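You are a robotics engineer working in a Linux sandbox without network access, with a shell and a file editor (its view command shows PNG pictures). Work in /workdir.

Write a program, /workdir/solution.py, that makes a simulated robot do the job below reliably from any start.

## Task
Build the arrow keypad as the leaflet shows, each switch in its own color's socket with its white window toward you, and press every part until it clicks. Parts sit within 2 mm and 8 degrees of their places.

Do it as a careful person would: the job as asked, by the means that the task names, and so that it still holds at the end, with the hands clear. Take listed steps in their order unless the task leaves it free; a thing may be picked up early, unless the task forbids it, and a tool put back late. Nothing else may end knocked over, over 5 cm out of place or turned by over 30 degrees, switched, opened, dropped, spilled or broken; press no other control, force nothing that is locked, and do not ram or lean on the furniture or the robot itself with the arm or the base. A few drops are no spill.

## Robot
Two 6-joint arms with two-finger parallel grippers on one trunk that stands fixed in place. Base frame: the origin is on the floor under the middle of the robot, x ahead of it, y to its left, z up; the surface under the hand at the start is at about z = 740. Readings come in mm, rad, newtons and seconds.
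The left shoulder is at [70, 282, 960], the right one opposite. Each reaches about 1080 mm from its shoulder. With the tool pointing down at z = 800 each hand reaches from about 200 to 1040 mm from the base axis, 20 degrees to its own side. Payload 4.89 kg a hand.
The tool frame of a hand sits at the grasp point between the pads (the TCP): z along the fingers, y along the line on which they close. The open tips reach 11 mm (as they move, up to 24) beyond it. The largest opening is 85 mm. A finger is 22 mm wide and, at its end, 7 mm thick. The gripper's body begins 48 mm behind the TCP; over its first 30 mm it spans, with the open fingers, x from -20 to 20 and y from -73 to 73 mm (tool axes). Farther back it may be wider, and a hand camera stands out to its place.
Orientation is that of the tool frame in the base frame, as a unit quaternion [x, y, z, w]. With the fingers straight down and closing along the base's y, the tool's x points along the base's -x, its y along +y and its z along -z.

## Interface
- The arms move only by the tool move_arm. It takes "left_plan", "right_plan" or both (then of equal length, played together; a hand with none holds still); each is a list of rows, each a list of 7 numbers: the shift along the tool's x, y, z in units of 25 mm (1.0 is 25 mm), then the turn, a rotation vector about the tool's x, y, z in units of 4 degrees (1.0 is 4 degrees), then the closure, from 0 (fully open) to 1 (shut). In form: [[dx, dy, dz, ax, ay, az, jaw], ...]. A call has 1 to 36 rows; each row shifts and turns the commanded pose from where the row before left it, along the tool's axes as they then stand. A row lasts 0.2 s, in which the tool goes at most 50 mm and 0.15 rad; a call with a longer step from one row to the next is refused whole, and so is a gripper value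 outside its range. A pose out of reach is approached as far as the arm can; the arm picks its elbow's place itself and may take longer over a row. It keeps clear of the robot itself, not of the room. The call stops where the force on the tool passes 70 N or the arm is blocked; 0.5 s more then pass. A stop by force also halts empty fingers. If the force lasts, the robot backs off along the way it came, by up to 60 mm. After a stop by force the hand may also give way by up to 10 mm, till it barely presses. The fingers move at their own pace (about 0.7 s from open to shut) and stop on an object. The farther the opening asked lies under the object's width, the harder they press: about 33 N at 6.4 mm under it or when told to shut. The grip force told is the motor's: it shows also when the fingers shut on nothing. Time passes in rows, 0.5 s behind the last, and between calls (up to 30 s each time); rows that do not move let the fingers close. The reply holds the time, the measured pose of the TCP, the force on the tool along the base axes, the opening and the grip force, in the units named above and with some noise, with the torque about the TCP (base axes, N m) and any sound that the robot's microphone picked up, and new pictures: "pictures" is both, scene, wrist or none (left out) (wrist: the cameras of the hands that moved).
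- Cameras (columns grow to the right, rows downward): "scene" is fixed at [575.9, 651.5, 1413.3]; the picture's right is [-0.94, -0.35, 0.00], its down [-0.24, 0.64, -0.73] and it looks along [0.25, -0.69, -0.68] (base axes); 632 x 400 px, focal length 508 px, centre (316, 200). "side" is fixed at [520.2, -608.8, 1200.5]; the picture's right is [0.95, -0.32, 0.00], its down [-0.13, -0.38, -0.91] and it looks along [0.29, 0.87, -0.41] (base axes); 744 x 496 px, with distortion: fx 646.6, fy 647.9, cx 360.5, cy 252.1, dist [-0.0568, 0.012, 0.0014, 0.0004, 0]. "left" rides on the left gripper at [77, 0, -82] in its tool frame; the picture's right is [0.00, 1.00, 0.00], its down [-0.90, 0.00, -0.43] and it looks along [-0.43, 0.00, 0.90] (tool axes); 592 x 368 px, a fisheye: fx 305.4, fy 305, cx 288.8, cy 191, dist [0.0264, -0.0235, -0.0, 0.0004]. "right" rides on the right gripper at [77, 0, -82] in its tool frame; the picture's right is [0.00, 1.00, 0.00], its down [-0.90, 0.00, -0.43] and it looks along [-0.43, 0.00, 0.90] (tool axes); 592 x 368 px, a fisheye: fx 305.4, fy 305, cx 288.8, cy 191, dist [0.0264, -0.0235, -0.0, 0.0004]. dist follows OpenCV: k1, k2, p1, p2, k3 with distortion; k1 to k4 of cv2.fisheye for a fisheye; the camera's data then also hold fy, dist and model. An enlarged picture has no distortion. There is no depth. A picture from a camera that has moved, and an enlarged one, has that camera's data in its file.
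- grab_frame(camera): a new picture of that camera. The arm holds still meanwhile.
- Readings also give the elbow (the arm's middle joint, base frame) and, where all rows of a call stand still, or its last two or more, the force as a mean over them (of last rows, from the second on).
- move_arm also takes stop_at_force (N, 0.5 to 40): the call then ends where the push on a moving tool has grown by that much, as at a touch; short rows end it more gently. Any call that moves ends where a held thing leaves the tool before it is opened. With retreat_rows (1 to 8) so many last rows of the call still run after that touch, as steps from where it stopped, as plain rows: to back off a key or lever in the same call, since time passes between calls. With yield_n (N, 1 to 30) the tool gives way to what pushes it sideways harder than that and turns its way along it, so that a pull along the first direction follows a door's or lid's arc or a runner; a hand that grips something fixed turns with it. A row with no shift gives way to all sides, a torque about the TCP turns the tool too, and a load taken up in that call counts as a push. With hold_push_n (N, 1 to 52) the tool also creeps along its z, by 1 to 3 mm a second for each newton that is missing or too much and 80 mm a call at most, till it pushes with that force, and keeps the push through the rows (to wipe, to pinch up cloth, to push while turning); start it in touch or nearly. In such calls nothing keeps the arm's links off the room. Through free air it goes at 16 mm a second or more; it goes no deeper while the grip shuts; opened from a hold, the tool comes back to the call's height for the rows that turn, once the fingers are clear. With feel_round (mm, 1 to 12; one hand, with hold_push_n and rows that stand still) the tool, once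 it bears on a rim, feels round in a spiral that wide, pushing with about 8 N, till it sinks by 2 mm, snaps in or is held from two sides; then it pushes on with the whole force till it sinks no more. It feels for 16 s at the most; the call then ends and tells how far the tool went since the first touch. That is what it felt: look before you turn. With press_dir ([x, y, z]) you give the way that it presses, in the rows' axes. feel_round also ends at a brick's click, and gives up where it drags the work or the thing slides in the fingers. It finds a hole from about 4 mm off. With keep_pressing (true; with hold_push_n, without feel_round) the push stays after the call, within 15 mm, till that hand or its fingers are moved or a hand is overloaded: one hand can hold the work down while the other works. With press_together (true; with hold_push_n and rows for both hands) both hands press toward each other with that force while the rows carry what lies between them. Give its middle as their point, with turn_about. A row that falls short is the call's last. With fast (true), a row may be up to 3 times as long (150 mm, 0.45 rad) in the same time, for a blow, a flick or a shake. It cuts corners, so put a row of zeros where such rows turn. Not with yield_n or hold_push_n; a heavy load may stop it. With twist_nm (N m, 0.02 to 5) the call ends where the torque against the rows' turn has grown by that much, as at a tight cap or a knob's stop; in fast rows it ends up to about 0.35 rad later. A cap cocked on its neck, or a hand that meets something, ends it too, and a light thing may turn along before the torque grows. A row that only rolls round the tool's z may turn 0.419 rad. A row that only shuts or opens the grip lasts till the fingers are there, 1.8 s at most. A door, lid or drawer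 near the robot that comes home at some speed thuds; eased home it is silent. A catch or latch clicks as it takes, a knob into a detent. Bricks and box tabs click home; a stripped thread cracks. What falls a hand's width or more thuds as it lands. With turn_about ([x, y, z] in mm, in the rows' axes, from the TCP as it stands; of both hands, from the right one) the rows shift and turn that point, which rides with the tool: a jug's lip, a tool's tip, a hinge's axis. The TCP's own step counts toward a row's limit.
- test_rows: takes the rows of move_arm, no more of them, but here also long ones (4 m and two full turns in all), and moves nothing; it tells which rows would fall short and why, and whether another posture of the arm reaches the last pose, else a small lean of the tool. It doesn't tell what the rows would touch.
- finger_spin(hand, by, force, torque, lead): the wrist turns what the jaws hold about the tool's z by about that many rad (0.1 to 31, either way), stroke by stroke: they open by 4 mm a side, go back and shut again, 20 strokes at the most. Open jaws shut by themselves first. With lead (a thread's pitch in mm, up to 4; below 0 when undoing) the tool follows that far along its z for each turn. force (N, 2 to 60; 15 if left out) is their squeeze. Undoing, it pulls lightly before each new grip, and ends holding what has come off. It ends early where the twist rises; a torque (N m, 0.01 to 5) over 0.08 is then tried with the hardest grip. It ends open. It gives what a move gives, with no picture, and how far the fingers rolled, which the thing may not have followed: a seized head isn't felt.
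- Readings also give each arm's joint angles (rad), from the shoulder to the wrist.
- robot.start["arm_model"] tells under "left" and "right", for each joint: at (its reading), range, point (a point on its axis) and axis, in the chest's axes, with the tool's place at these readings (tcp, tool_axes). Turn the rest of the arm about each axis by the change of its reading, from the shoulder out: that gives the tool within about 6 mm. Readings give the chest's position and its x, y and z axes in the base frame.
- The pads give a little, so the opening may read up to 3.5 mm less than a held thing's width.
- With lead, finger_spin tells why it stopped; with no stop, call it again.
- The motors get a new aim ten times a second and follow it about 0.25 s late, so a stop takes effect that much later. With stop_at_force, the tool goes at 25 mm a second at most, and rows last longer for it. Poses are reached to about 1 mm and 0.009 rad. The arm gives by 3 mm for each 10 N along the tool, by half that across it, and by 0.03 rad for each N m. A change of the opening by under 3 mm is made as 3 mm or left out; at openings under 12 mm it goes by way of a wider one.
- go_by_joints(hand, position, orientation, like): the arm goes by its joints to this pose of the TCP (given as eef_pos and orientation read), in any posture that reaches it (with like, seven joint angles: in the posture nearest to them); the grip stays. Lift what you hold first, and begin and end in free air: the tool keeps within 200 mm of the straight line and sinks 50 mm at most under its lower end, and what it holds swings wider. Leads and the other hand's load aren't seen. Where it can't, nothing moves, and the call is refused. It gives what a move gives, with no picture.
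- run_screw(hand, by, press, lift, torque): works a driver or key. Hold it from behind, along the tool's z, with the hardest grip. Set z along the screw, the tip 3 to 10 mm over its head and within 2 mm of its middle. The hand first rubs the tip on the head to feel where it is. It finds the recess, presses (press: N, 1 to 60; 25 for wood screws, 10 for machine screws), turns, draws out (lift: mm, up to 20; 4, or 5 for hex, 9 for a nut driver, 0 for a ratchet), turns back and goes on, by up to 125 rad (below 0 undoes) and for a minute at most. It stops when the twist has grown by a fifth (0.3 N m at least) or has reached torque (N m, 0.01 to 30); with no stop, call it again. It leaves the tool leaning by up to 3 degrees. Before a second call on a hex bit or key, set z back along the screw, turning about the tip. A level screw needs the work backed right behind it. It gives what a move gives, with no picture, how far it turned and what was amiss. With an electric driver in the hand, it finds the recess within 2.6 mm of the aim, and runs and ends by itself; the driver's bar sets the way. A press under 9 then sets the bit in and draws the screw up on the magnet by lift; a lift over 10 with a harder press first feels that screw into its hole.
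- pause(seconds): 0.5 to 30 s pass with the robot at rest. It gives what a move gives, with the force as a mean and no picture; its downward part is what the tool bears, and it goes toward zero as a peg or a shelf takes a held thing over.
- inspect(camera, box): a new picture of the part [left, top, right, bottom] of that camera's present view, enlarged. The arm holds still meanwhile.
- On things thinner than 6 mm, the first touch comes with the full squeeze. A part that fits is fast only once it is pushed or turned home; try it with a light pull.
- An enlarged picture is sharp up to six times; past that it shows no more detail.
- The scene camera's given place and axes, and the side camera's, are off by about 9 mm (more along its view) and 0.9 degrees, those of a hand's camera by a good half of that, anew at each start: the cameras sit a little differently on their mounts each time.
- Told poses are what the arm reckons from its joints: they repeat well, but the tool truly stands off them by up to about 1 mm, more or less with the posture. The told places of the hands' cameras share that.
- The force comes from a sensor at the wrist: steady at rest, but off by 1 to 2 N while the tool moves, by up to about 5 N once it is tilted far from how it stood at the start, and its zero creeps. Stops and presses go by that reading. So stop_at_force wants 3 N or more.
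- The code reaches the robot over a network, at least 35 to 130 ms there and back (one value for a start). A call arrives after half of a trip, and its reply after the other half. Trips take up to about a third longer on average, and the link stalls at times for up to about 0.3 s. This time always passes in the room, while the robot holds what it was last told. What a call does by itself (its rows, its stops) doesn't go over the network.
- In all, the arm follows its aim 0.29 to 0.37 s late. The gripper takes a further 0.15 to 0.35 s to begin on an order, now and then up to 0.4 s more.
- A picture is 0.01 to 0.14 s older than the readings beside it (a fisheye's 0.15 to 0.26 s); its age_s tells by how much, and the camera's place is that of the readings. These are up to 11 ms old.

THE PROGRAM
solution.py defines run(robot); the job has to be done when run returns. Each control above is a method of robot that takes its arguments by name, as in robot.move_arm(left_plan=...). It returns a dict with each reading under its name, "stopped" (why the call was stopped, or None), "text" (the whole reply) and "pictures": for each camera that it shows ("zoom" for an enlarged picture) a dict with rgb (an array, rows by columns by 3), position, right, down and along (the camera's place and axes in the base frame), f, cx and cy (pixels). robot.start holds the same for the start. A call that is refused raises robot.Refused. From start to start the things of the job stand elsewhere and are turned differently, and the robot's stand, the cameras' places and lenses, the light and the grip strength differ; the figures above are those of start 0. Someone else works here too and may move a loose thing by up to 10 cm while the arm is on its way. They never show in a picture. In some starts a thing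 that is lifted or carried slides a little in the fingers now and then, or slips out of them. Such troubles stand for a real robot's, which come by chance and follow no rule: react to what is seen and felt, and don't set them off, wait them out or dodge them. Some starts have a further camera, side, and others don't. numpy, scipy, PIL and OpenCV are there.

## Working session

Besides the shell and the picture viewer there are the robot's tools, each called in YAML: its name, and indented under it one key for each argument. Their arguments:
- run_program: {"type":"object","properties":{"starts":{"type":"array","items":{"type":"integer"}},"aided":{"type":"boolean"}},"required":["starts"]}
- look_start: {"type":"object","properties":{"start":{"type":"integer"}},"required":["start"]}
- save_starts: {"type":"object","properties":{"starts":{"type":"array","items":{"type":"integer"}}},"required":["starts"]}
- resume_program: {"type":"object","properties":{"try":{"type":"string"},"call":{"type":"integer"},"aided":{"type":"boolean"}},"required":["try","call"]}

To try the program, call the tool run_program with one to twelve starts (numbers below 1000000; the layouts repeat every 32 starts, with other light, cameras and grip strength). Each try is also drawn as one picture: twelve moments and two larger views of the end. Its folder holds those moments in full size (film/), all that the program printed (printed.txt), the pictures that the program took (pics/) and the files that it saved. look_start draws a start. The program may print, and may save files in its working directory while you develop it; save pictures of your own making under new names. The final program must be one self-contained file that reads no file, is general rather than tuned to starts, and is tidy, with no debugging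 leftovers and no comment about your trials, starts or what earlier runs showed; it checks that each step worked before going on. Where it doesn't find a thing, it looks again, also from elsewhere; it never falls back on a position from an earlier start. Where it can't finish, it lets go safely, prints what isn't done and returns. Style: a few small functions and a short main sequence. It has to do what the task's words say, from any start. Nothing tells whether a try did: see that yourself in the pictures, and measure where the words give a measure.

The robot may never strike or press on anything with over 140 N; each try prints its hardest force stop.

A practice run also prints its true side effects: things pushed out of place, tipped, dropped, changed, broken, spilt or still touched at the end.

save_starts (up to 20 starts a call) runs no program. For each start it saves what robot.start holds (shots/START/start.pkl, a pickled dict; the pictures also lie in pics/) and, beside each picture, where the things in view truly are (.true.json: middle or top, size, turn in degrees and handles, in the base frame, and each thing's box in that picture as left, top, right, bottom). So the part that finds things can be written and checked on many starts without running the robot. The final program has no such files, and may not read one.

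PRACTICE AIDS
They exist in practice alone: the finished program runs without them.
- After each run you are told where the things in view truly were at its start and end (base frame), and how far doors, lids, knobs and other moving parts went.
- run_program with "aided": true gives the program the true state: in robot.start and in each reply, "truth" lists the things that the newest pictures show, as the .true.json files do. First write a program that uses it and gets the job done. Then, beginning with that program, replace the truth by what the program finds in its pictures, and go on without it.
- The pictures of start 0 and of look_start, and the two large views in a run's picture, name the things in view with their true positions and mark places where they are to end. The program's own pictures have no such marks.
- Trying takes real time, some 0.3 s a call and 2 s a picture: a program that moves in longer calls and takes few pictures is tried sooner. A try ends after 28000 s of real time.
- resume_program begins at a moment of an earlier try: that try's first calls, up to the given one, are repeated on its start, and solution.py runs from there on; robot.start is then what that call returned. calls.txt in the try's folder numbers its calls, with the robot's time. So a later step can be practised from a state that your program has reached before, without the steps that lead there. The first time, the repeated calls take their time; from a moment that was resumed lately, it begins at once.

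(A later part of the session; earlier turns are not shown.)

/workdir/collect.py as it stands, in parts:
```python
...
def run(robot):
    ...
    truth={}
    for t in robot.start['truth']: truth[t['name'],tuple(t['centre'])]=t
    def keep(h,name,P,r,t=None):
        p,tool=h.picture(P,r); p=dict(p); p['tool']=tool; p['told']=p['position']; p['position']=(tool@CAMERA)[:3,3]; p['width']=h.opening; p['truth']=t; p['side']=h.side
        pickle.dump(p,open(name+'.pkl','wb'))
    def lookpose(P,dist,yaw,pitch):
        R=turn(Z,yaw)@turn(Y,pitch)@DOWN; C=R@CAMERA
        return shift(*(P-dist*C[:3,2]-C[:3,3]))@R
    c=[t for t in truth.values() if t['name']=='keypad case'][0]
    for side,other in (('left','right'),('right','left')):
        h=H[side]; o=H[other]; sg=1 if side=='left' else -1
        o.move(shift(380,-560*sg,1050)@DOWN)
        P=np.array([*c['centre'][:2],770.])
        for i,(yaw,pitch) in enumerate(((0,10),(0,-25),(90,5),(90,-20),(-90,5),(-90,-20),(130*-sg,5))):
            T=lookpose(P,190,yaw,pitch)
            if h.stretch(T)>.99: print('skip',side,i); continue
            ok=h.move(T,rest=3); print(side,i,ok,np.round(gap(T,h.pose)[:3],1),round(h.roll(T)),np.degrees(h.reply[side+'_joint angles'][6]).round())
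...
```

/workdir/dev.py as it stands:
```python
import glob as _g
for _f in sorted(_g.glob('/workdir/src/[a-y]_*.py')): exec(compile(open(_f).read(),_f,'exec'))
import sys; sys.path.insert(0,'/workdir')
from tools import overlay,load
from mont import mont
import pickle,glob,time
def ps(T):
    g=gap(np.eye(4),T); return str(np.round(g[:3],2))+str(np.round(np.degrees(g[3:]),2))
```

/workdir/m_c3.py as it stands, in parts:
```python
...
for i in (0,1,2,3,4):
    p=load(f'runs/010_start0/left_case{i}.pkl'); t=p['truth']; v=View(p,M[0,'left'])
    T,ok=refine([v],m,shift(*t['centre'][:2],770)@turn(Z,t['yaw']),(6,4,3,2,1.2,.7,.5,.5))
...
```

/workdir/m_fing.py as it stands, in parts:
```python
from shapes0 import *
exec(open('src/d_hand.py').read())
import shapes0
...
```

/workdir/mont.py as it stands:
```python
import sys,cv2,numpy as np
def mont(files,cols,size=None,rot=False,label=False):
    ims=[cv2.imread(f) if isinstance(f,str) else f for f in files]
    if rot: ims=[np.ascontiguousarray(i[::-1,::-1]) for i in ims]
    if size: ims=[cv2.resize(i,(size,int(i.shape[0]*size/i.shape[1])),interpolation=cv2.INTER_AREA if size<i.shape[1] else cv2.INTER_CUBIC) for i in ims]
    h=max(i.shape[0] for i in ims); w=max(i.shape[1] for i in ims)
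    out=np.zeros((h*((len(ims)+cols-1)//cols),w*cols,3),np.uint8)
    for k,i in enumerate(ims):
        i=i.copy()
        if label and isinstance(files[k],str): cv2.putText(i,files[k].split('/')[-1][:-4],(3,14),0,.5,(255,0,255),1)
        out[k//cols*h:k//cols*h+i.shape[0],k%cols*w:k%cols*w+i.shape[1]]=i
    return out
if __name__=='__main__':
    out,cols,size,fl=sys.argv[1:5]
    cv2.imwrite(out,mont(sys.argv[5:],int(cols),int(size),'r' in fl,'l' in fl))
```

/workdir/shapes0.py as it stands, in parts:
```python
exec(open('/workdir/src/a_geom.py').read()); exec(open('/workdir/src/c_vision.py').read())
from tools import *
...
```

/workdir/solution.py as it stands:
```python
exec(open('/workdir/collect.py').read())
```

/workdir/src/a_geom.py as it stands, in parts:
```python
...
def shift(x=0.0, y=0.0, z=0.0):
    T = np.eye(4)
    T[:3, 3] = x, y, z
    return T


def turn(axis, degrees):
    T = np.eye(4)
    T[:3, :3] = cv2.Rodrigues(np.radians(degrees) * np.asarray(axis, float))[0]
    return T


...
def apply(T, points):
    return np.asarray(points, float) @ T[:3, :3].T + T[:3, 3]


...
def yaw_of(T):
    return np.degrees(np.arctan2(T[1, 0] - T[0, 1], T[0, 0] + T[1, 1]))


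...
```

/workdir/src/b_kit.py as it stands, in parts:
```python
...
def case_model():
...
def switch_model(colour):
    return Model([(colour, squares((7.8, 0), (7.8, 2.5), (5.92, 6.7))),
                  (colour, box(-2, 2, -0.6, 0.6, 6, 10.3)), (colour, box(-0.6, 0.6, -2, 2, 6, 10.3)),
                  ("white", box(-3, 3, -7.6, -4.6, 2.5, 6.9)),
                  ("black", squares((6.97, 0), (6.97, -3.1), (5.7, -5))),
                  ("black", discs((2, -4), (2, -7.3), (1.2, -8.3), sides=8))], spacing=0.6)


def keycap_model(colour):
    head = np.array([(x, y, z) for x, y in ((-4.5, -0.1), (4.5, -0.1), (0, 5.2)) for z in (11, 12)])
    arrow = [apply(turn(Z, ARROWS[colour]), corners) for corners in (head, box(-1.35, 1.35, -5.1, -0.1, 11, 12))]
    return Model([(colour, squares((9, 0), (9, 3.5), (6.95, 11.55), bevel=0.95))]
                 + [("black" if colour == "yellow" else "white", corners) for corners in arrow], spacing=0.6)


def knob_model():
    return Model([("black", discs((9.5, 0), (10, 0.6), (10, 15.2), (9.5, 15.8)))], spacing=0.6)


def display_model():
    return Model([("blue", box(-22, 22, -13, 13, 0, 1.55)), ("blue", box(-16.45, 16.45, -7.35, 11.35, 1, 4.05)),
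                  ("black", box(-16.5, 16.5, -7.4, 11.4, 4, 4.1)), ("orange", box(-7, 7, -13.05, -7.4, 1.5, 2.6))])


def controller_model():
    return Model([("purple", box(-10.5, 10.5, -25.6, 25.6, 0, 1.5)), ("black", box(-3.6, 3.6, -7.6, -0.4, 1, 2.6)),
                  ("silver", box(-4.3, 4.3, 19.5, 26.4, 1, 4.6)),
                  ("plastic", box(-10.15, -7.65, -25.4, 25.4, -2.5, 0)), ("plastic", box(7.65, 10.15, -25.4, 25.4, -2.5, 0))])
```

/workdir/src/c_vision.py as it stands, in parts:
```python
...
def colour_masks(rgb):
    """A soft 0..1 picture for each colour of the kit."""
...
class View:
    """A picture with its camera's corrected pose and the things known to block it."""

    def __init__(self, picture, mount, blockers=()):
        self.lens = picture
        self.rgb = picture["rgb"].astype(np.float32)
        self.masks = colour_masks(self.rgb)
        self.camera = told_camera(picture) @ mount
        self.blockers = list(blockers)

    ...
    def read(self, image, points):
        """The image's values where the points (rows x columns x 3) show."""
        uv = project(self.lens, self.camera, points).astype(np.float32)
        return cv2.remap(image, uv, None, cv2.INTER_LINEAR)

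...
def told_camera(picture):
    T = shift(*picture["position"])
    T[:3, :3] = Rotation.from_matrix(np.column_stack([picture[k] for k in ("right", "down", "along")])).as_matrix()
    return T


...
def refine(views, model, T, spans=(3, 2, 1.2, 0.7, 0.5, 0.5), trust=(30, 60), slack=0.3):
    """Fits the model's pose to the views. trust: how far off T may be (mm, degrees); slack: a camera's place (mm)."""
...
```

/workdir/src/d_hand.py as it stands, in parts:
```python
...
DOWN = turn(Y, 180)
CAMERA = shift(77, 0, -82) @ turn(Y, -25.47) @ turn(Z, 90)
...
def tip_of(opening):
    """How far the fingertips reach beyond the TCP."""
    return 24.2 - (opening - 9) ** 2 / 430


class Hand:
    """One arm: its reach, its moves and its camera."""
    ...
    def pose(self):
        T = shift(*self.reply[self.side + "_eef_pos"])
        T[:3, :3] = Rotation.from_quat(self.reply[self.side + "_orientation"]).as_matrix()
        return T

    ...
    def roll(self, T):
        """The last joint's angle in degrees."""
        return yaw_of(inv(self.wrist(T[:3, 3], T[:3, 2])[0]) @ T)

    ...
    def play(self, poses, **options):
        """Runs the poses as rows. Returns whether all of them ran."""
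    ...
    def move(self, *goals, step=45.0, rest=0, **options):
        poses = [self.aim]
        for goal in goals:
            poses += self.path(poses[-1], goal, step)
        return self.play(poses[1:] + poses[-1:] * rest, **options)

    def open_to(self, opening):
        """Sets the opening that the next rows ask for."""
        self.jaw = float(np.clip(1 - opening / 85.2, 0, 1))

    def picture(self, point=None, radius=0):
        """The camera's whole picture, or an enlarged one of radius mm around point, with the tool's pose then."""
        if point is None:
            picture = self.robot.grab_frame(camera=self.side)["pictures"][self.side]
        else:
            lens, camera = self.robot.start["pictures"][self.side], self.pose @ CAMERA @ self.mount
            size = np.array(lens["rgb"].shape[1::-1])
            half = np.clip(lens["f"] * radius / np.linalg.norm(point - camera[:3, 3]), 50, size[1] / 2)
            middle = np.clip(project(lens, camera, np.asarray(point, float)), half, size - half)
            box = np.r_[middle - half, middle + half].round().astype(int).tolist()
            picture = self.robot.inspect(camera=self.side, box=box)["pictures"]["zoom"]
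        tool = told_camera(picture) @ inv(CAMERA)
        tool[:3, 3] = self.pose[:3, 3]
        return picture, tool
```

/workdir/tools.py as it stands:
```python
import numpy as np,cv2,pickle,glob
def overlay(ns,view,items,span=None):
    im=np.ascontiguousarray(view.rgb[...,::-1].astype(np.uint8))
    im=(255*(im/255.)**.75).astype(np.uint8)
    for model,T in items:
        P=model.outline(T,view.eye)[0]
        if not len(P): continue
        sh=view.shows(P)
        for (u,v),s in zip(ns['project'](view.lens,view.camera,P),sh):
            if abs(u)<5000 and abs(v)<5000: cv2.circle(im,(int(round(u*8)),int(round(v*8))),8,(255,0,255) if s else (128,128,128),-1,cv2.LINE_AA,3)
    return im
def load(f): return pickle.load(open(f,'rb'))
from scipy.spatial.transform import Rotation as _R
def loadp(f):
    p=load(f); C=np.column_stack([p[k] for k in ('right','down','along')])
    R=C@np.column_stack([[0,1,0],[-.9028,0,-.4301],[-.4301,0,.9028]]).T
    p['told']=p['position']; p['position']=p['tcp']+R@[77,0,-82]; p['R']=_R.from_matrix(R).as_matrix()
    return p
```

```bash
cd /workdir && python3 - <<'EOF'
s=open('src/c_vision.py').read()
s=s.replace('''    def __init__(self, picture, mount, blockers=()):
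        self.lens = picture
        self.rgb = picture["rgb"].astype(np.float32)
        self.masks = colour_masks(self.rgb)
        self.camera = told_camera(picture) @ mount
''','''    def __init__(self, picture, tool, mount, blockers=()):
        self.lens, self.tool, self.camera = picture, tool, tool @ CAMERA @ mount
        self.rgb = picture["rgb"].astype(np.float32)
        self.masks = colour_masks(self.rgb)
''')
open('src/c_vision.py','w').write(s)
s=open('src/d_hand.py').read()
s=s.replace("        return picture, tool\n","        return View(picture, tool, self.mount)\n")
s=s.replace("an enlarged one of radius mm around point, with the tool's pose then.","an enlarged one of radius mm around point.")
open('src/d_hand.py','w').write(s)
EOF
grep -n "def finger\|def pad\|pieces" m_fing.py | head; sed -n 1,25p m_fing.py
cat > exp1.py <<'EOF'
exec(open('/workdir/dev.py').read())
MT=load('/workdir/mounts.pkl'); START=28
def run(robot):
    H={s:Hand(robot,s) for s in ('left','right')}
    for s in H: H[s].mount=MT[START,s]
    truth={}
    for t in robot.start['truth']: truth[t['name'],tuple(t['centre'])]=t
    c=[t for t in truth.values() if t['name']=='keypad case'][0]
    CM=case_model(); C=shift(*c['centre'][:2],770)@turn(Z,c['yaw'])
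    def lookpose(P,dist,yaw,pitch):
        R=turn(Z,yaw)@turn(Y,pitch)@DOWN; Cm=R@CAMERA
        return shift(*(P-dist*Cm[:3,2]-Cm[:3,3]))@R
    def rep(h,tag):
        r=h.reply; txt=[l for l in r['text'].split('\n') if not l.startswith(('left_','right_','chest','time','truth'))]
        print(' ',tag,np.round(apply(inv(C),apply(h.pose,(0,0,tip_of(h.opening)))),1),'w',h.opening,'F',r[h.side+'_wrist_force'],' '.join(txt)[:170])
    jobs=[('display',display_model(),-2.1,shift(*DISPLAY_AT,11),90,26,-2),('controller',controller_model(),-1.8,shift(*CONTROLLER_AT,11),0,21,-1.5)]
    jobs+=[(k+' key switch',switch_model(k),.95,shift(*SOCKETS[k],0),a,15.6,0) for k,a in (('red',0),('green',90))]
    jobs+=[(k+' keycap',keycap_model(k),6,shift(*SOCKETS[k],7),a,18,1.5) for k,a in (('red',0),('green',90))]
    jobs+=[('knob',knob_model(),8,shift(*SHAFTS[0],3),0,20,5)]
    last=None
    for name,m,cz,seat,ax,w,tipz in jobs:
        t=[t for t in truth.values() if name in t['name']][0]; P=np.array(t['centre'])
        h=H['left' if P[1]>0 else 'right']; o=H['right' if P[1]>0 else 'left']
        if h is not last: o.move(shift(*o.aim[:2,3],1000)@DOWN,shift(380,560*np.sign(o.shoulder[1]),1050)@DOWN)
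        last=h
        T=shift(*P)@turn(Z,t['yaw'])@shift(z=-cz); V=[]
        h.open_to(60)
        for yaw in (45,-45):
            h.move(lookpose(P,165,yaw,-10),rest=3); V.append(h.picture(P,m.radius+8))
        T,ok=refine(V,m,T); print(name,h.side,ps(T),round(ok,2))
        op=w+10
        Gs=[turn(Z,a+90-ax)@shift(z=tipz+tip_of(w))@DOWN for a in (0,180)]
        G=min(Gs,key=lambda G:max(abs(h.roll(T@G)),abs(h.roll(C@seat@G))))
        if name=='knob': T=shift(*T[:3,3])@turn(Z,yaw_of(C)); G=min(Gs,key=lambda G:abs(h.roll(T@G)))
        T=shift(*T[:3,3])@turn(Z,yaw_of(T))
        h.open_to(op); h.move(shift(z=40)@T@G); h.move(T@G,step=15,rest=3)
        h.open_to(0); h.play([h.aim]*5); rep(h,'grip'); held=inv(h.pose)@T
        h.move(shift(z=60)@h.aim,step=20); h.move(shift(z=45)@C@seat@inv(held),rest=3)
        v=h.picture(apply(C@seat,(0,0,10)),60); pickle.dump((dict(v.lens),v.tool,h.mount,h.opening,v.tool@held,C),open(f'case_{name}.pkl','wb'))
        C2,ok=refine([v],CM,C,(4,3,2,1.2,.7,.5,.5),trust=(3,3)); print('  case',np.round(gap(C,C2)[:3],2),round(ok,2)); C=C2
        h.move(shift(z=16)@C@seat@inv(held),step=15,rest=3)
        v=h.picture(apply(h.pose@held,m.centre),m.radius+8); pickle.dump((dict(v.lens),v.tool,h.mount,h.opening,v.tool@held,C),open(f'held_{name}.pkl','wb'))
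        T2,ok=refine([v],m,v.tool@held,(2,1.2,.7,.5,.5),trust=(1,3)); print('  held',ps(inv(v.tool@held)@T2),round(ok,2)); 
        held=inv(v.tool)@T2
        h.move(shift(z=12)@C@seat@inv(held),step=15,rest=3)
        for z in (7,4,2,0,-2,-4):
            ok=h.move(shift(z=z)@C@seat@inv(held),step=1,stop_at_force=12,rest=2); rep(h,f'z{z} seat {apply(inv(C@seat),(h.pose@held)[:3,3]).round(1)}')
            if not ok: break
        h.open_to(w+6); h.play([h.aim]*4); h.move(shift(z=35)@h.aim,step=15)
        h.open_to(0); top=m.corners[:,2].max() if name!='controller' else 2.6
        Pp=C@seat@G; Pp[:3,3]=apply(C@seat,(0,0,top+tip_of(0)))
        h.move(shift(z=10)@Pp,step=10,rest=4); rep(h,'above')
        for F in (4,8,8,8,8):
            h.move(shift(z=-8)@Pp,step=1,stop_at_force=F); rep(h,f'press')
        h.move(shift(z=40)@Pp,step=15); h.open_to(60)
        h.move(lookpose(apply(C,(0,0,0)),190,0,-20),rest=3); v=h.picture(apply(C@seat,m.centre),m.radius+20)
        C,_=refine([v],CM,C,trust=(1,1)); T,ok=refine([v],m,C@seat,(4,3,2,1.2,.7,.5),trust=((.3,.3,5),2)); print('  end',ps(inv(C@seat)@T),round(ok,2))
EOF
echo "exec(open('/workdir/exp1.py').read())" > solution.py
```

```text
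from shapes0 import *
exec(open('src/d_hand.py').read())
import shapes0
MM=load('mounts.pkl')
_cm=shapes0.colour_masks
def cm(rgb):
    m=_cm(rgb); s=cv2.GaussianBlur(rgb,(0,0),.8)+8
    m['finger']=np.clip(.5+4*np.maximum(np.log(s[...,2]/s[...,0])+.42,np.log(70/s.max(2))),0,1); return m
shapes0.colour_masks=cm
F0=dict(hw=11,e=0,t=7.5,tip=0,r=4,L=37.5,fx=7,ft=14,fz=7,fc=2.5)
def fing(w):
    def make(d):
        P=[]; tip=tip_of(w)+d['tip']; r=d['r']
        prof=[(s*(d['hw']-r+r*np.cos(a)),tip-r+r*np.sin(a)) for s in (-1,1) for a in np.radians([0,30,60,90])]+[(s*d['hw'],tip-d['L']) for s in (-1,1)]
        for s in (-1,1):
            P.append(('finger',np.array([(x,s*(w/2+y),z) for x,z in prof for y in (d['e'],d['t'])])))
            P.append(('finger',np.array([(x*d['fx'],s*(w/2+y),z) for x in (-1,1) for y,z in ((5,tip-d['fz']),(d['ft']-d['fc'],tip-d['fz']),(d['ft'],tip-d['fz']-d['fc']),(d['ft'],tip-40),(5,tip-40))])))
        return P
    return make
def knuckles(w):
    tip=tip_of(w)
    return Model([('x',box(-14,14,s*(w/2+2),s*(w/2+30),tip-80,tip-36)) for s in (-1,1)],50)
if __name__=='__main__':
  ims=[]
  for w in (85,45,26,16):
```

run_program:
  starts: [28]
  aided: true

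```text
start 28: the program ran to its end; ended at 394 s after 213 calls; force stops 0; side effects: none; picture: runs/011_start28/film.png
truly, at the start (base frame, mm): keypad case middle [605.0, -20.0, 766.0], turned -90.0 degrees; purple controller module middle [628.0, -197.0, 757.0], turned -111.0 degrees; display module middle [505.0, -70.0, 756.0], turned 82.0 degrees; blue key switch middle [736.0, -151.0, 748.0], turned -40.0 degrees; red key switch middle [565.0, 282.0, 749.0], turned 114.0 degrees; yellow key switch middle [577.0, 167.0, 759.0], turned 15.0 degrees; green key switch middle [393.0, 166.0, 749.0], turned -129.0 degrees; blue keycap middle [691.0, 58.0, 756.0], turned -127.0 degrees; red keycap middle [582.0, 115.0, 756.0], turned 100.0 degrees; yellow keycap middle [717.0, 189.0, 756.0], turned -89.0 degrees; green keycap middle [576.0, -148.0, 756.0], turned -148.0 degrees; knurled knob middle [699.0, -155.0, 758.0], turned -84.0 degrees; knurled knob middle [533.0, -155.0, 758.0], turned 18.0 degrees; blue serial card middle [533.0, -292.0, 781.0], turned 180.0 degrees; red processor card middle [565.0, -292.0, 781.0], turned 180.0 degrees; blue usb plug middle [642.0, 372.0, 745.0], turned -90.0 degrees
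truly, at the end (base frame, mm): keypad case middle [605.0, -20.0, 766.0], turned -90.0 degrees; purple controller module middle [606.0, 40.0, 779.0], turned -90.0 degrees; display module middle [637.0, -18.0, 784.0], turned -90.0 degrees; blue key switch middle [736.0, -151.0, 748.0], turned -40.0 degrees; red key switch middle [570.0, 270.0, 748.0], turned -65.0 degrees; yellow key switch middle [577.0, 167.0, 759.0], turned 15.0 degrees; green key switch middle [575.0, -54.0, 771.0], turned -90.0 degrees; blue keycap middle [691.0, 58.0, 756.0], turned -127.0 degrees; red keycap middle [597.0, -32.0, 776.0], turned -90.0 degrees; yellow keycap middle [717.0, 189.0, 756.0], turned -89.0 degrees; green keycap middle [575.0, -54.0, 784.0], turned -92.0 degrees; knurled knob middle [633.0, -84.0, 782.0], turned -84.0 degrees; knurled knob middle [533.0, -155.0, 758.0], turned 18.0 degrees; teal kit board middle [605.0, -20.0, 748.0], turned -90.0 degrees; red processor card middle [565.0, -292.0, 781.0], turned 180.0 degrees; white video card middle [597.0, -292.0, 781.0], turned 180.0 degrees
opped in row 5 (right hand): the force on the tool changed by as much as was asked; the commanded pose 
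  end [-0.02 -0.    1.08][-0.46  0.97 -1.31] 0.64
knob right [ 699.02 -155.28  749.68][  0.47  -0.24 -87.75] 0.51
  grip [135.4  92.9 -14.7] w 20.0 F [-0.5, 0.0, 0.6] right joints allow a turn about the tool's z of: [2.793, -3.142]
  case [-0.38  0.01  0.38] 0.53
  held [-0.03  0.18 -0.08][ 0.17  0.06 -0.02] 0.43
  z7 seat [-0.2  0.   7.8] [63.7 27.5 16.9] w 20.0 F [1.1, 0.4, 1.6] right joints allow a turn about the tool's z of: [2.618, -3.316]
  z4 seat [-0.   0.2  4.1] [63.9 27.7 13.2] w 20.0 F [0.5, 0.4, 0.3] right joints allow a turn about the tool's z of: [2.618, -3.316]
  z2 seat [-0.   0.   1.9] [63.9 27.5 11. ] w 20.0 F [-0.3, 0.1, -0.1] right joints allow a turn about the tool's z of: [2.618, -3.316]
  z0 seat [-0.1  0.1  0.5] [63.8 27.7  9.6] w 20.0 F [-0.6, 0.1, 1.1] right joints allow a turn about the tool's z of: [2.618, -3.316]
  z-2 seat [-0.2  0.4  0.4] [63.7 27.9  9.5] w 20.0 F [-0.9, -0.4, 5.0] right joints allow a turn about the tool's z of: [2.618, -3.316]
  z-4 seat [-0.1  0.4  0.2] [63.9 27.9  9.3] w 20.0 F [-0.4, 0.3, 11.1] right joints allow a turn about the tool's z of: [2.618, -3.316]
  above [64.  27.2 27.7] w 0.0 F [0.2, 0.0, 0.1] right joints allow a turn about the tool's z of: [2.618, -3.316]
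  press [64.  27.6 19.8] w 0.0 F [-0.2, 0.3, 1.1] right joints allow a turn about the tool's z of: [2.618, -3.316] stopped in row 11 (right hand): the force on the tool changed by as much as was asked; the commanded pose
  press [64.  27.9 19.7] w 0.0 F [-0.1, 0.2, 1.2] right joints allow a turn about the tool's z of: [2.618, -3.316] stopped in row 6 (right hand): the force on the tool changed by as much as was asked; the commanded pose 
  press [63.9 27.9 19.7] w 0.0 F [-0.2, 0.3, 1.7] right joints allow a turn about the tool's z of: [2.618, -3.316] stopped in row 5 (right hand): the force on the tool changed by as much as was asked; the commanded pose 
  press [63.9 27.9 19.7] w 0.0 F [-0.1, 0.0, 2.0] right joints allow a turn about the tool's z of: [2.618, -3.316] stopped in row 5 (right hand): the force on the tool changed by as much as was asked; the commanded pose 
  press [63.9 27.8 19.7] w 0.0 F [0.1, 0.2, 1.5] right joints allow a turn about the tool's z of: [2.618, -3.316] stopped in row 5 (right hand): the force on the tool changed by as much as was asked; the commanded pose 
  end [-0.32  0.15  1.99][-0.5  -0.24 -0.29] 0.59
```

```bash
cd /workdir && sed -E "s/(left|right) joints allow a turn about the tool's z of: \[[^]]*\]//; s/\((left|right) hand\): the force on the tool changed.*/F/" runs/011_start28/printed.txt | cut -c1-170; sed -n 20,26p runs/011_start28/calls.txt | cut -c1-500
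```

```text
display right [505.   -70.23 758.35][-0.94 -0.55 82.01] 0.71
  grip [  50.  -100.2  -14.4] w 26.0 F [-0.1, -0.1, 0.5] 
  case [-0.22 -0.14  0.46] 0.67
  held [0.13 0.13 0.14][-0.36  0.1   0.12] 0.59
  z7 seat [0.1 0.5 6.6] [-1.8 31.6 14.7] w 26.0 F [0.2, 0.2, 0.4] 
  z4 seat [0.4 0.8 5.1] [-1.6 32.  13.2] w 26.0 F [-0.4, -0.4, 3.6] 
  z2 seat [0.3 0.5 4.3] [-1.6 31.7 12.4] w 26.0 F [-0.8, -0.3, 5.6] 
  z0 seat [0.3 0.5 4.3] [-1.6 31.7 12.4] w 26.0 F [-2.9, -1.1, 11.2] 
  z-2 seat [0.3 0.6 4.3] [-1.6 31.8 12.4] w 26.0 F [-4.6, -2.7, 17.9] 
  z-4 seat [0.3 0.4 4. ] [-1.7 31.6 12.1] w 26.0 F [-6.5, -3.1, 23.6] 
  above [-1.6 31.5 21.3] w 0.0 F [-0.3, 0.2, 0.4] 
  press [-1.9 31.5 19.3] w 0.0 F [-0.3, -0.1, 0.9]  stopped in row 4 F
  press [-1.9 31.5 19.2] w 0.0 F [0.3, 0.1, 0.9]  stopped in row 6 F
  press [-1.9 31.4 19.2] w 0.0 F [0.0, 0.4, 0.8]  stopped in row 6 F
  press [-1.9 31.6 19.2] w 0.0 F [0.3, 0.3, 1.8]  stopped in row 6 F
  press [-1.9 31.6 19.2] w 0.0 F [0.0, 0.2, 1.6]  stopped in row 6 F
  end [0.   0.28 5.  ][ 0.3  -0.09  0.07] 0.74
controller right [ 628.06 -197.27  758.11][   0.73    0.61 -111.07] 0.72
  grip [176.8  22.9 -14.1] w 20.8 F [0.0, 0.3, 0.1] 
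  case [ 0.95 -0.3  -0.07] 0.44
  held [-0.25 -0.3   0.57][ 0.1  -0.39  0.27] 0.62
  z7 seat [-0.2 -0.2  7.4] [-60.3   0.   16. ] w 20.8 F [0.1, 1.8, 1.1] 
  z4 seat [-0.2  0.1  6. ] [-60.3   0.3  14.6] w 20.8 F [-0.8, 0.3, 4.5] 
  z2 seat [-0.3  0.2  5.5] [-60.4   0.4  14.1] w 20.8 F [-1.4, -0.2, 8.5] 
  z0 seat [-0.1  0.1  4.3] [-60.2   0.3  12.9] w 20.8 F [-0.2, 1.0, 11.1] 
  z-2 seat [-0.1  0.5  3.4] [-60.2   0.7  12. ] w 20.8 F [-1.4, 0.2, 14.6] 
  z-4 seat [-0.1  0.   0.5] [-60.3   0.3   9.1] w 20.8 F [-1.5, -0.5, 13.3]  heard: snap
  above [-59.6  -0.1  20.8] w 0.0 F [0.0, -0.1, 0.2] 
  press [-59.7   0.1  13. ] w 0.0 F [0.2, 0.4, 1.4]  stopped in row 11 F
  press [-59.7   0.2  13. ] w 0.0 F [0.5, -0.2, 1.5]  stopped in row 6 F
  press [-59.8   0.3  12.9] w 0.0 F [0.1, 0.1, 2.0]  stopped in row 6 F
  press [-59.8   0.3  13. ] w 0.0 F [-0.5, -0.1, 1.8]  stopped in row 6 F
  press [-59.6  -0.2  12.9] w 0.0 F [-0.2, 0.4, 2.0]  stopped in row 6 F
  end [-0.12  0.09 -0.2 ][-0.07 -2.09  0.28] 0.91
red key switch left [565.02 281.87 748.26][-1.3000e-01 -1.0000e-02  1.1413e+02] 0.55
  grip [-301.7  -38.6  -20.3] w 14.8 F [0.2, 0.3, 3.4] 
  case [ 0.42 -0.03 -0.36] 0.59
  held [-0.16  0.18 -0.04][-0.06 -0.29  0.24] 0.09
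  z7 seat [ 0.1 -0.2  6.9] [11.7 -8.2  8.4] w 0.0 F [0.8, 0.0, 0.8] 
  z4 seat [-0.5 -0.6  3.8] [11.1 -8.6  5.3] w 0.0 F [0.8, -0.2, 0.6] 
  z2 seat [ 0.2 -0.3  1.5] [11.8 -8.3  3. ] w 0.0 F [0.3, -0.6, 0.6] 
  z0 seat [ 0.3 -0.  -0.6] [11.9 -8.   0.9] w 0.0 F [0.3, -0.5, 0.3] 
  z-2 seat [-0.1  0.1 -1.5] [11.6 -7.9 -0. ] w 0.0 F [0.6, -0.5, 2.8] 
  z-4 seat [-0.1  0.1 -1.5] [11.6 -7.9 -0. ] w 0.0 F [-0.8, 1.0, 7.9] 
  above [11.6 -8.3 19.6] w 0.0 F [0.5, -0.4, 0.7] 
  press [11.9 -7.7  1.3] w 0.0 F [0.5, -0.4, 1.1] 
  press [11.9 -7.6  1.5] w 0.0 F [0.6, -0.4, 1.0] 
  press [11.9 -7.7  1.4] w 0.0 F [0.3, -0.5, 0.8] 
  press [11.9 -7.7  1.4] w 0.0 F [0.5, -0.2, 0.9] 
  press [11.9 -7.7  1.4] w 0.0 F [0.6, -0.5, 0.9] 
  end [-0.   -0.11 -2.19][ 3.08 -0.02  0.02] 0.26
green key switch left [393.15 165.51 748.41][ 2.0000e-02  1.0000e-01 -1.2845e+02] 0.66
  grip [-186.  -212.3  -21.7] w 15.6 F [0.2, -0.5, 0.3] 
  case [-0.36  0.55  0.07] 0.82
  held [ 0.04 -0.53  0.1 ][ 0.31 -0.46  0.08] 0.29
  z7 seat [-0.3 -0.   6.6] [ 33.4 -29.7   6.3] w 15.6 F [0.5, -0.9, 0.5] 
  z4 seat [-0.1  0.2  3.4] [ 33.6 -29.5   3.1] w 15.6 F [0.4, -0.9, 0.7] 
  z2 seat [0.1 0.  2.7] [ 33.8 -29.6   2.4] w 15.6 F [1.5, -3.3, 2.0] 
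  z0 seat [ 0.1 -0.1  1. ] [ 33.8 -29.7   0.7] w 15.6 F [0.0, -0.8, 4.3] 
  z-2 seat [0.2 0.  0.9] [ 33.9 -29.6   0.6] w 15.6 F [-0.8, -0.1, 9.5] 
  z-4 seat [0.1 0.2 0.8] [ 33.8 -29.5   0.5] w 15.6 F [-0.3, -0.9, 12.9] 
  above [ 33.3 -29.9  19.1] w 0.0 F [0.2, -0.5, 0.3] 
  press [ 33.7 -29.5  11.2] w 0.0 F [0.5, -0.3, 1.1]  stopped in row 11 F
  press [ 34.  -29.8  11.2] w 0.0 F [0.3, -0.1, 2.1]  stopped in row 6 F
  press [ 34.1 -29.5  11.2] w 0.0 F [0.3, 0.1, 2.1]  stopped in row 6 F
  press [ 34.  -29.7  10.5] w 0.0 F [0.7, 0.3, -0.4]  heard: snap stopped in row 6 F
  press [ 33.9 -30.   10.2] w 0.0 F [0.4, 0.6, 0.8]  stopped in row 7 F
  end [-0.01 -0.    0.  ][-0.17  0.22  0.2 ] 0.36
red keycap left [582.43 114.65 750.01][-7.000e-02  1.400e-01  9.945e+01] 0.78
  grip [-135.2  -22.7  -16.7] w 17.2 F [-0.2, 0.0, 4.3] 
  case [ 0.04 -0.01  0.04] 0.47
  held [0.35 0.1  0.06][-0.52  0.19 -0.06] 0.33
  z7 seat [-0.2 -0.3  7.2] [11.8 -8.7 17.3] w 17.2 F [0.8, -0.3, 0.3] 
  z4 seat [ 0.1 -0.1  3.9] [12.1 -8.5 14. ] w 17.2 F [0.3, 0.0, 0.7] 
  z2 seat [0.1 0.2 1.8] [12.1 -8.2 11.9] w 17.2 F [0.3, -0.1, 0.2] 
  z0 seat [ 0.  -0.2 -0.4] [12.  -8.6  9.7] w 17.2 F [0.0, -0.7, 0.3] 
  z-2 seat [ 0.3  0.1 -2.4] [12.3 -8.3  7.7] w 17.2 F [0.3, -0.7, 0.2] 
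  z-4 seat [ 0.1 -0.  -4.5] [12.1 -8.4  5.6] w 17.2 F [-0.1, -0.8, 0.4] 
  above [12.3 -7.4 28.7] w 0.0 F [0.5, -0.4, 0.5] 
  press [12.4 -7.3 11.7] w 0.0 F [0.2, -0.3, 2.6] 
  press [12.4 -7.3 11.7] w 0.0 F [0.2, -0.5, 3.5] 
  press [12.  -7.6 11.7] w 0.0 F [1.3, -1.4, 3.3] 
  press [12.  -7.7 11.7] w 0.0 F [0.0, -0.6, 3.6] 
  press [12.  -7.7 11.7] w 0.0 F [0.2, -0.3, 3.7] 
  end [ 0.01  0.01 -7.35][-0.73 -0.06 -0.17] 0.46
green keycap right [ 575.73 -148.21  750.02][  -0.49   -0.9  -147.86] 0.64
  grip [128.1 -30.4 -19.6] w 18.5 F [-0.1, -0.7, 0.2] 
  case [-0.36 -0.08 -0.09] 0.33
  held [-1.17 -0.58  0.67][ 2.6 -0.9  4.6] 0.33
  z7 seat [ 0.1 -0.2  6.7] [ 35.8 -30.1  13.7] w 18.5 F [-0.1, 0.0, -0.1] 
  z4 seat [-0.1  0.1  3.6] [ 35.6 -29.7  10.7] w 18.5 F [0.0, 0.5, 0.3] 
  z2 seat [-0.4 -0.2  1.7] [ 35.4 -30.    8.7] w 18.5 F [-0.8, 1.7, 0.2] 
  z0 seat [-0.5 -0.4  1.2] [ 35.3 -30.2   8.2] w 18.5 F [-2.2, 0.4, 4.2] 
  z-2 seat [-0.3 -0.4  0.9] [ 35.4 -30.3   7.9] w 18.5 F [-3.3, 1.4, 7.3] 
  z-4 seat [-0.7 -0.2  0.3] [ 35.1 -30.    7.3] w 17.9 F [-5.1, 0.5, 13.6] 
  above [ 34.  -29.7  27.4] w 0.0 F [-0.1, -0.1, 0.2] 
  press [ 33.8 -29.6  19.9] w 0.0 F [0.1, -0.2, 1.3]  stopped in row 10 F
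  press [ 33.8 -29.5  19.8] w 0.0 F [-0.4, 0.1, 1.9]  stopped in row 6 F
  press [ 33.8 -29.7  19.8] w 0.0 F [0.2, 0.2, 1.6]  stopped in row 6 F
  press [ 33.7 -29.5  19.8] w 0.0 F [0.0, 0.1, 2.2]  stopped in row 5 F
  press [ 33.8 -29.7  19.8] w 0.0 F [-0.4, 0.2, 2.1]  stopped in row 5 F
  end [-0.02 -0.    1.08][-0.46  0.97 -1.31] 0.64
knob right [ 699.02 -155.28  749.68][  0.47  -0.24 -87.75] 0.51
  grip [135.4  92.9 -14.7] w 20.0 F [-0.5, 0.0, 0.6] 
  case [-0.38  0.01  0.38] 0.53
  held [-0.03  0.18 -0.08][ 0.17  0.06 -0.02] 0.43
  z7 seat [-0.2  0.   7.8] [63.7 27.5 16.9] w 20.0 F [1.1, 0.4, 1.6] 
  z4 seat [-0.   0.2  4.1] [63.9 27.7 13.2] w 20.0 F [0.5, 0.4, 0.3] 
  z2 seat [-0.   0.   1.9] [63.9 27.5 11. ] w 20.0 F [-0.3, 0.1, -0.1] 
  z0 seat [-0.1  0.1  0.5] [63.8 27.7  9.6] w 20.0 F [-0.6, 0.1, 1.1] 
  z-2 seat [-0.2  0.4  0.4] [63.7 27.9  9.5] w 20.0 F [-0.9, -0.4, 5.0] 
  z-4 seat [-0.1  0.4  0.2] [63.9 27.9  9.3] w 20.0 F [-0.4, 0.3, 11.1] 
  above [64.  27.2 27.7] w 0.0 F [0.2, 0.0, 0.1] 
  press [64.  27.6 19.8] w 0.0 F [-0.2, 0.3, 1.1]  stopped in row 11 F
  press [64.  27.9 19.7] w 0.0 F [-0.1, 0.2, 1.2]  stopped in row 6 F
  press [63.9 27.9 19.7] w 0.0 F [-0.2, 0.3, 1.7]  stopped in row 5 F
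  press [63.9 27.9 19.7] w 0.0 F [-0.1, 0.0, 2.0]  stopped in row 5 F
  press [63.9 27.8 19.7] w 0.0 F [0.1, 0.2, 1.5]  stopped in row 5 F
  end [-0.32  0.15  1.99][-0.5  -0.24 -0.29] 0.59
20 40.6 s move_arm
21 42.9 s move_arm
22 44.2 s move_arm
23 46.0 s move_arm
24 47.5 s move_arm
25 49.3 s move_arm
26 51.0 s move_arm
```

View /workdir/runs/011_start28/film.png

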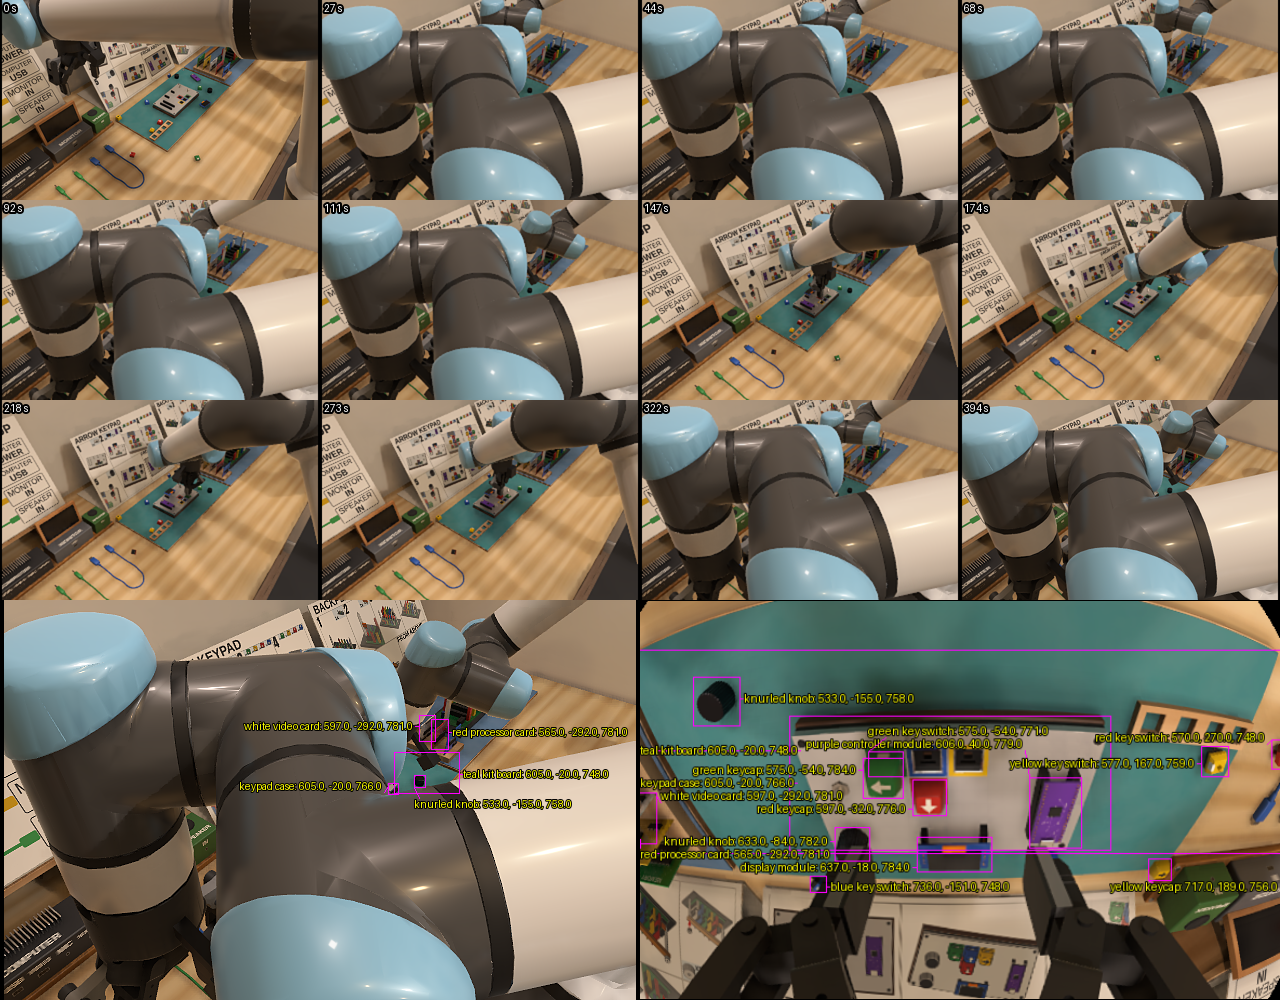

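```bash
cd /workdir && export OMP_NUM_THREADS=1 OPENBLAS_NUM_THREADS=1; cat > m_x.py <<'EOF'
exec(open('dev.py').read())
M=load('mounts.pkl')
def rect(v,T,x0,x1,y0,y1,z,k=14,g=.7):
    xs=np.arange(x0,x1,1/k); ys=np.arange(y1,y0,-1/k); G=np.stack([*np.meshgrid(xs,ys),np.full((len(ys),len(xs)),z)],-1)
    im=(255*(v.read(v.rgb,apply(T,G))[...,::-1]/255)**g).astype(np.uint8).copy()
    for x in range(int(np.ceil(x0/5))*5,int(x1),5): cv2.line(im,(int((x-x0)*k),0),(int((x-x0)*k),8),(255,0,255)); cv2.putText(im,str(x),(int((x-x0)*k)-8,20),0,.4,(255,0,255))
    for y in range(int(np.ceil(y0/5))*5,int(y1),5): cv2.line(im,(0,int((y1-y)*k)),(8,int((y1-y)*k)),(255,0,255)); cv2.putText(im,str(y),(10,int((y1-y)*k)+4),0,.4,(255,0,255))
    return im
m=display_model(); V=[]
for n in range(4):
    p=load(f'runs/010_start0/part_display-module_2_{n}.pkl'); V.append(View(p,p['tool'],M[0,p['side']])); t=p['truth']
T,ok=refine(V,m,shift(*t['centre'])@turn(Z,t['yaw'])@shift(z=2.1)); T,ok=refine(V[2:3],m,T)
a=rect(V[2],T,-25,25,-15,15,2.)
from scipy import ndimage as nd
lab,n=nd.label((a[...,2]>a[...,0].astype(int)+30)&(a[...,2]>150)); 
print([(round(c[1]/14-25,2),round(15-c[0]/14,2)) for i,c in enumerate(nd.center_of_mass(lab>0,lab,range(1,n+1))) if 30<(lab==i+1).sum()<600])
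cm=case_model(); ims=[a]
for i in (0,2,4):
    p=load(f'runs/010_start0/left_case{i}.pkl'); t=p['truth']; v=View(p,p['tool'],M[0,'left'])
    C,ok=refine([v],cm,shift(*t['centre'][:2],770)@turn(Z,t['yaw']),(6,4,3,2,1.2,.7,.5,.5))
    ims.append(rect(v,C@shift(-2,31),-25,25,-15,15,8.5,g=.4))
p,tool,mt,w,T,C=load('runs/011_start28/held_display.pkl'); v=View(p,tool,mt); ims.append(cv2.resize(overlay(globals(),v,[(m,T)]),(420,420)))
p,tool,mt,w,T,C=load('runs/011_start28/held_green key switch.pkl'); v=View(p,tool,mt); ims.append(cv2.resize(overlay(globals(),v,[(switch_model('green'),T)]),(420,420)))
cv2.imwrite('v/a.png',mont(ims,2))
EOF
python3 m_x.py
```

```text
[(np.float64(-19.1), np.float64(7.72)), (np.float64(-19.1), np.float64(5.17)), (np.float64(19.05), np.float64(5.18)), (np.float64(-19.11), np.float64(2.61)), (np.float64(19.08), np.float64(2.62)), (np.float64(-19.1), np.float64(0.08)), (np.float64(19.06), np.float64(0.08)), (np.float64(-19.11), np.float64(-2.48)), (np.float64(19.05), np.float64(-2.46)), (np.float64(-19.11), np.float64(-5.02)), (np.float64(19.08), np.float64(-5.02)), (np.float64(-19.1), np.float64(-7.57))]
```

View /workdir/v/a.png

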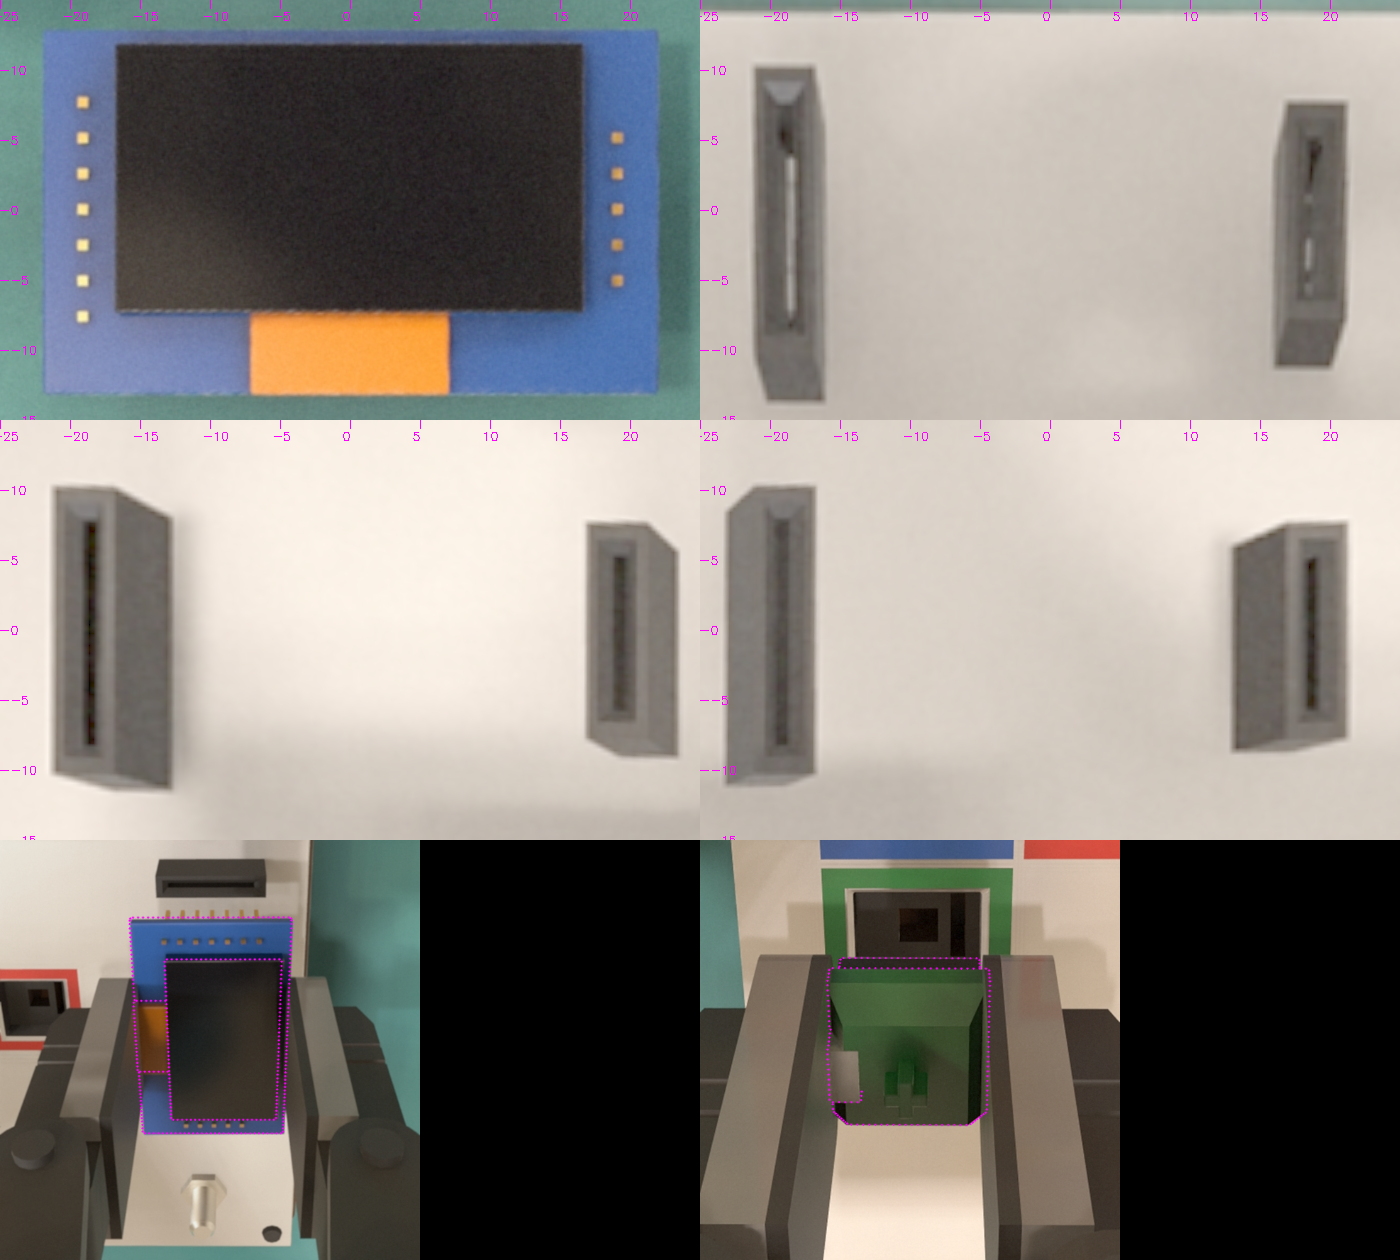

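```bash
cd /workdir && export OMP_NUM_THREADS=1 OPENBLAS_NUM_THREADS=1; cat > m_x.py <<'EOF'
exec(open('dev.py').read())
ims=[]
for n,m in (('controller',controller_model()),('green keycap',keycap_model('green')),('red keycap',keycap_model('red')),('knob',knob_model())):
    p,tool,mt,w,T,C=load(f'runs/011_start28/held_{n}.pkl'); v=View(p,tool,mt); ims.append(overlay(globals(),v,[(m,T)]))
for n in ('controller','green keycap','red keycap','knob'):
    p,tool,mt,w,T,C=load(f'runs/011_start28/case_{n}.pkl'); v=View(p,tool,mt); ims.append(overlay(globals(),v,[(case_model(),C)]))
cv2.imwrite('v/a.png',mont(ims,4,450))
EOF
python3 m_x.py
```

```text
(no output)
```

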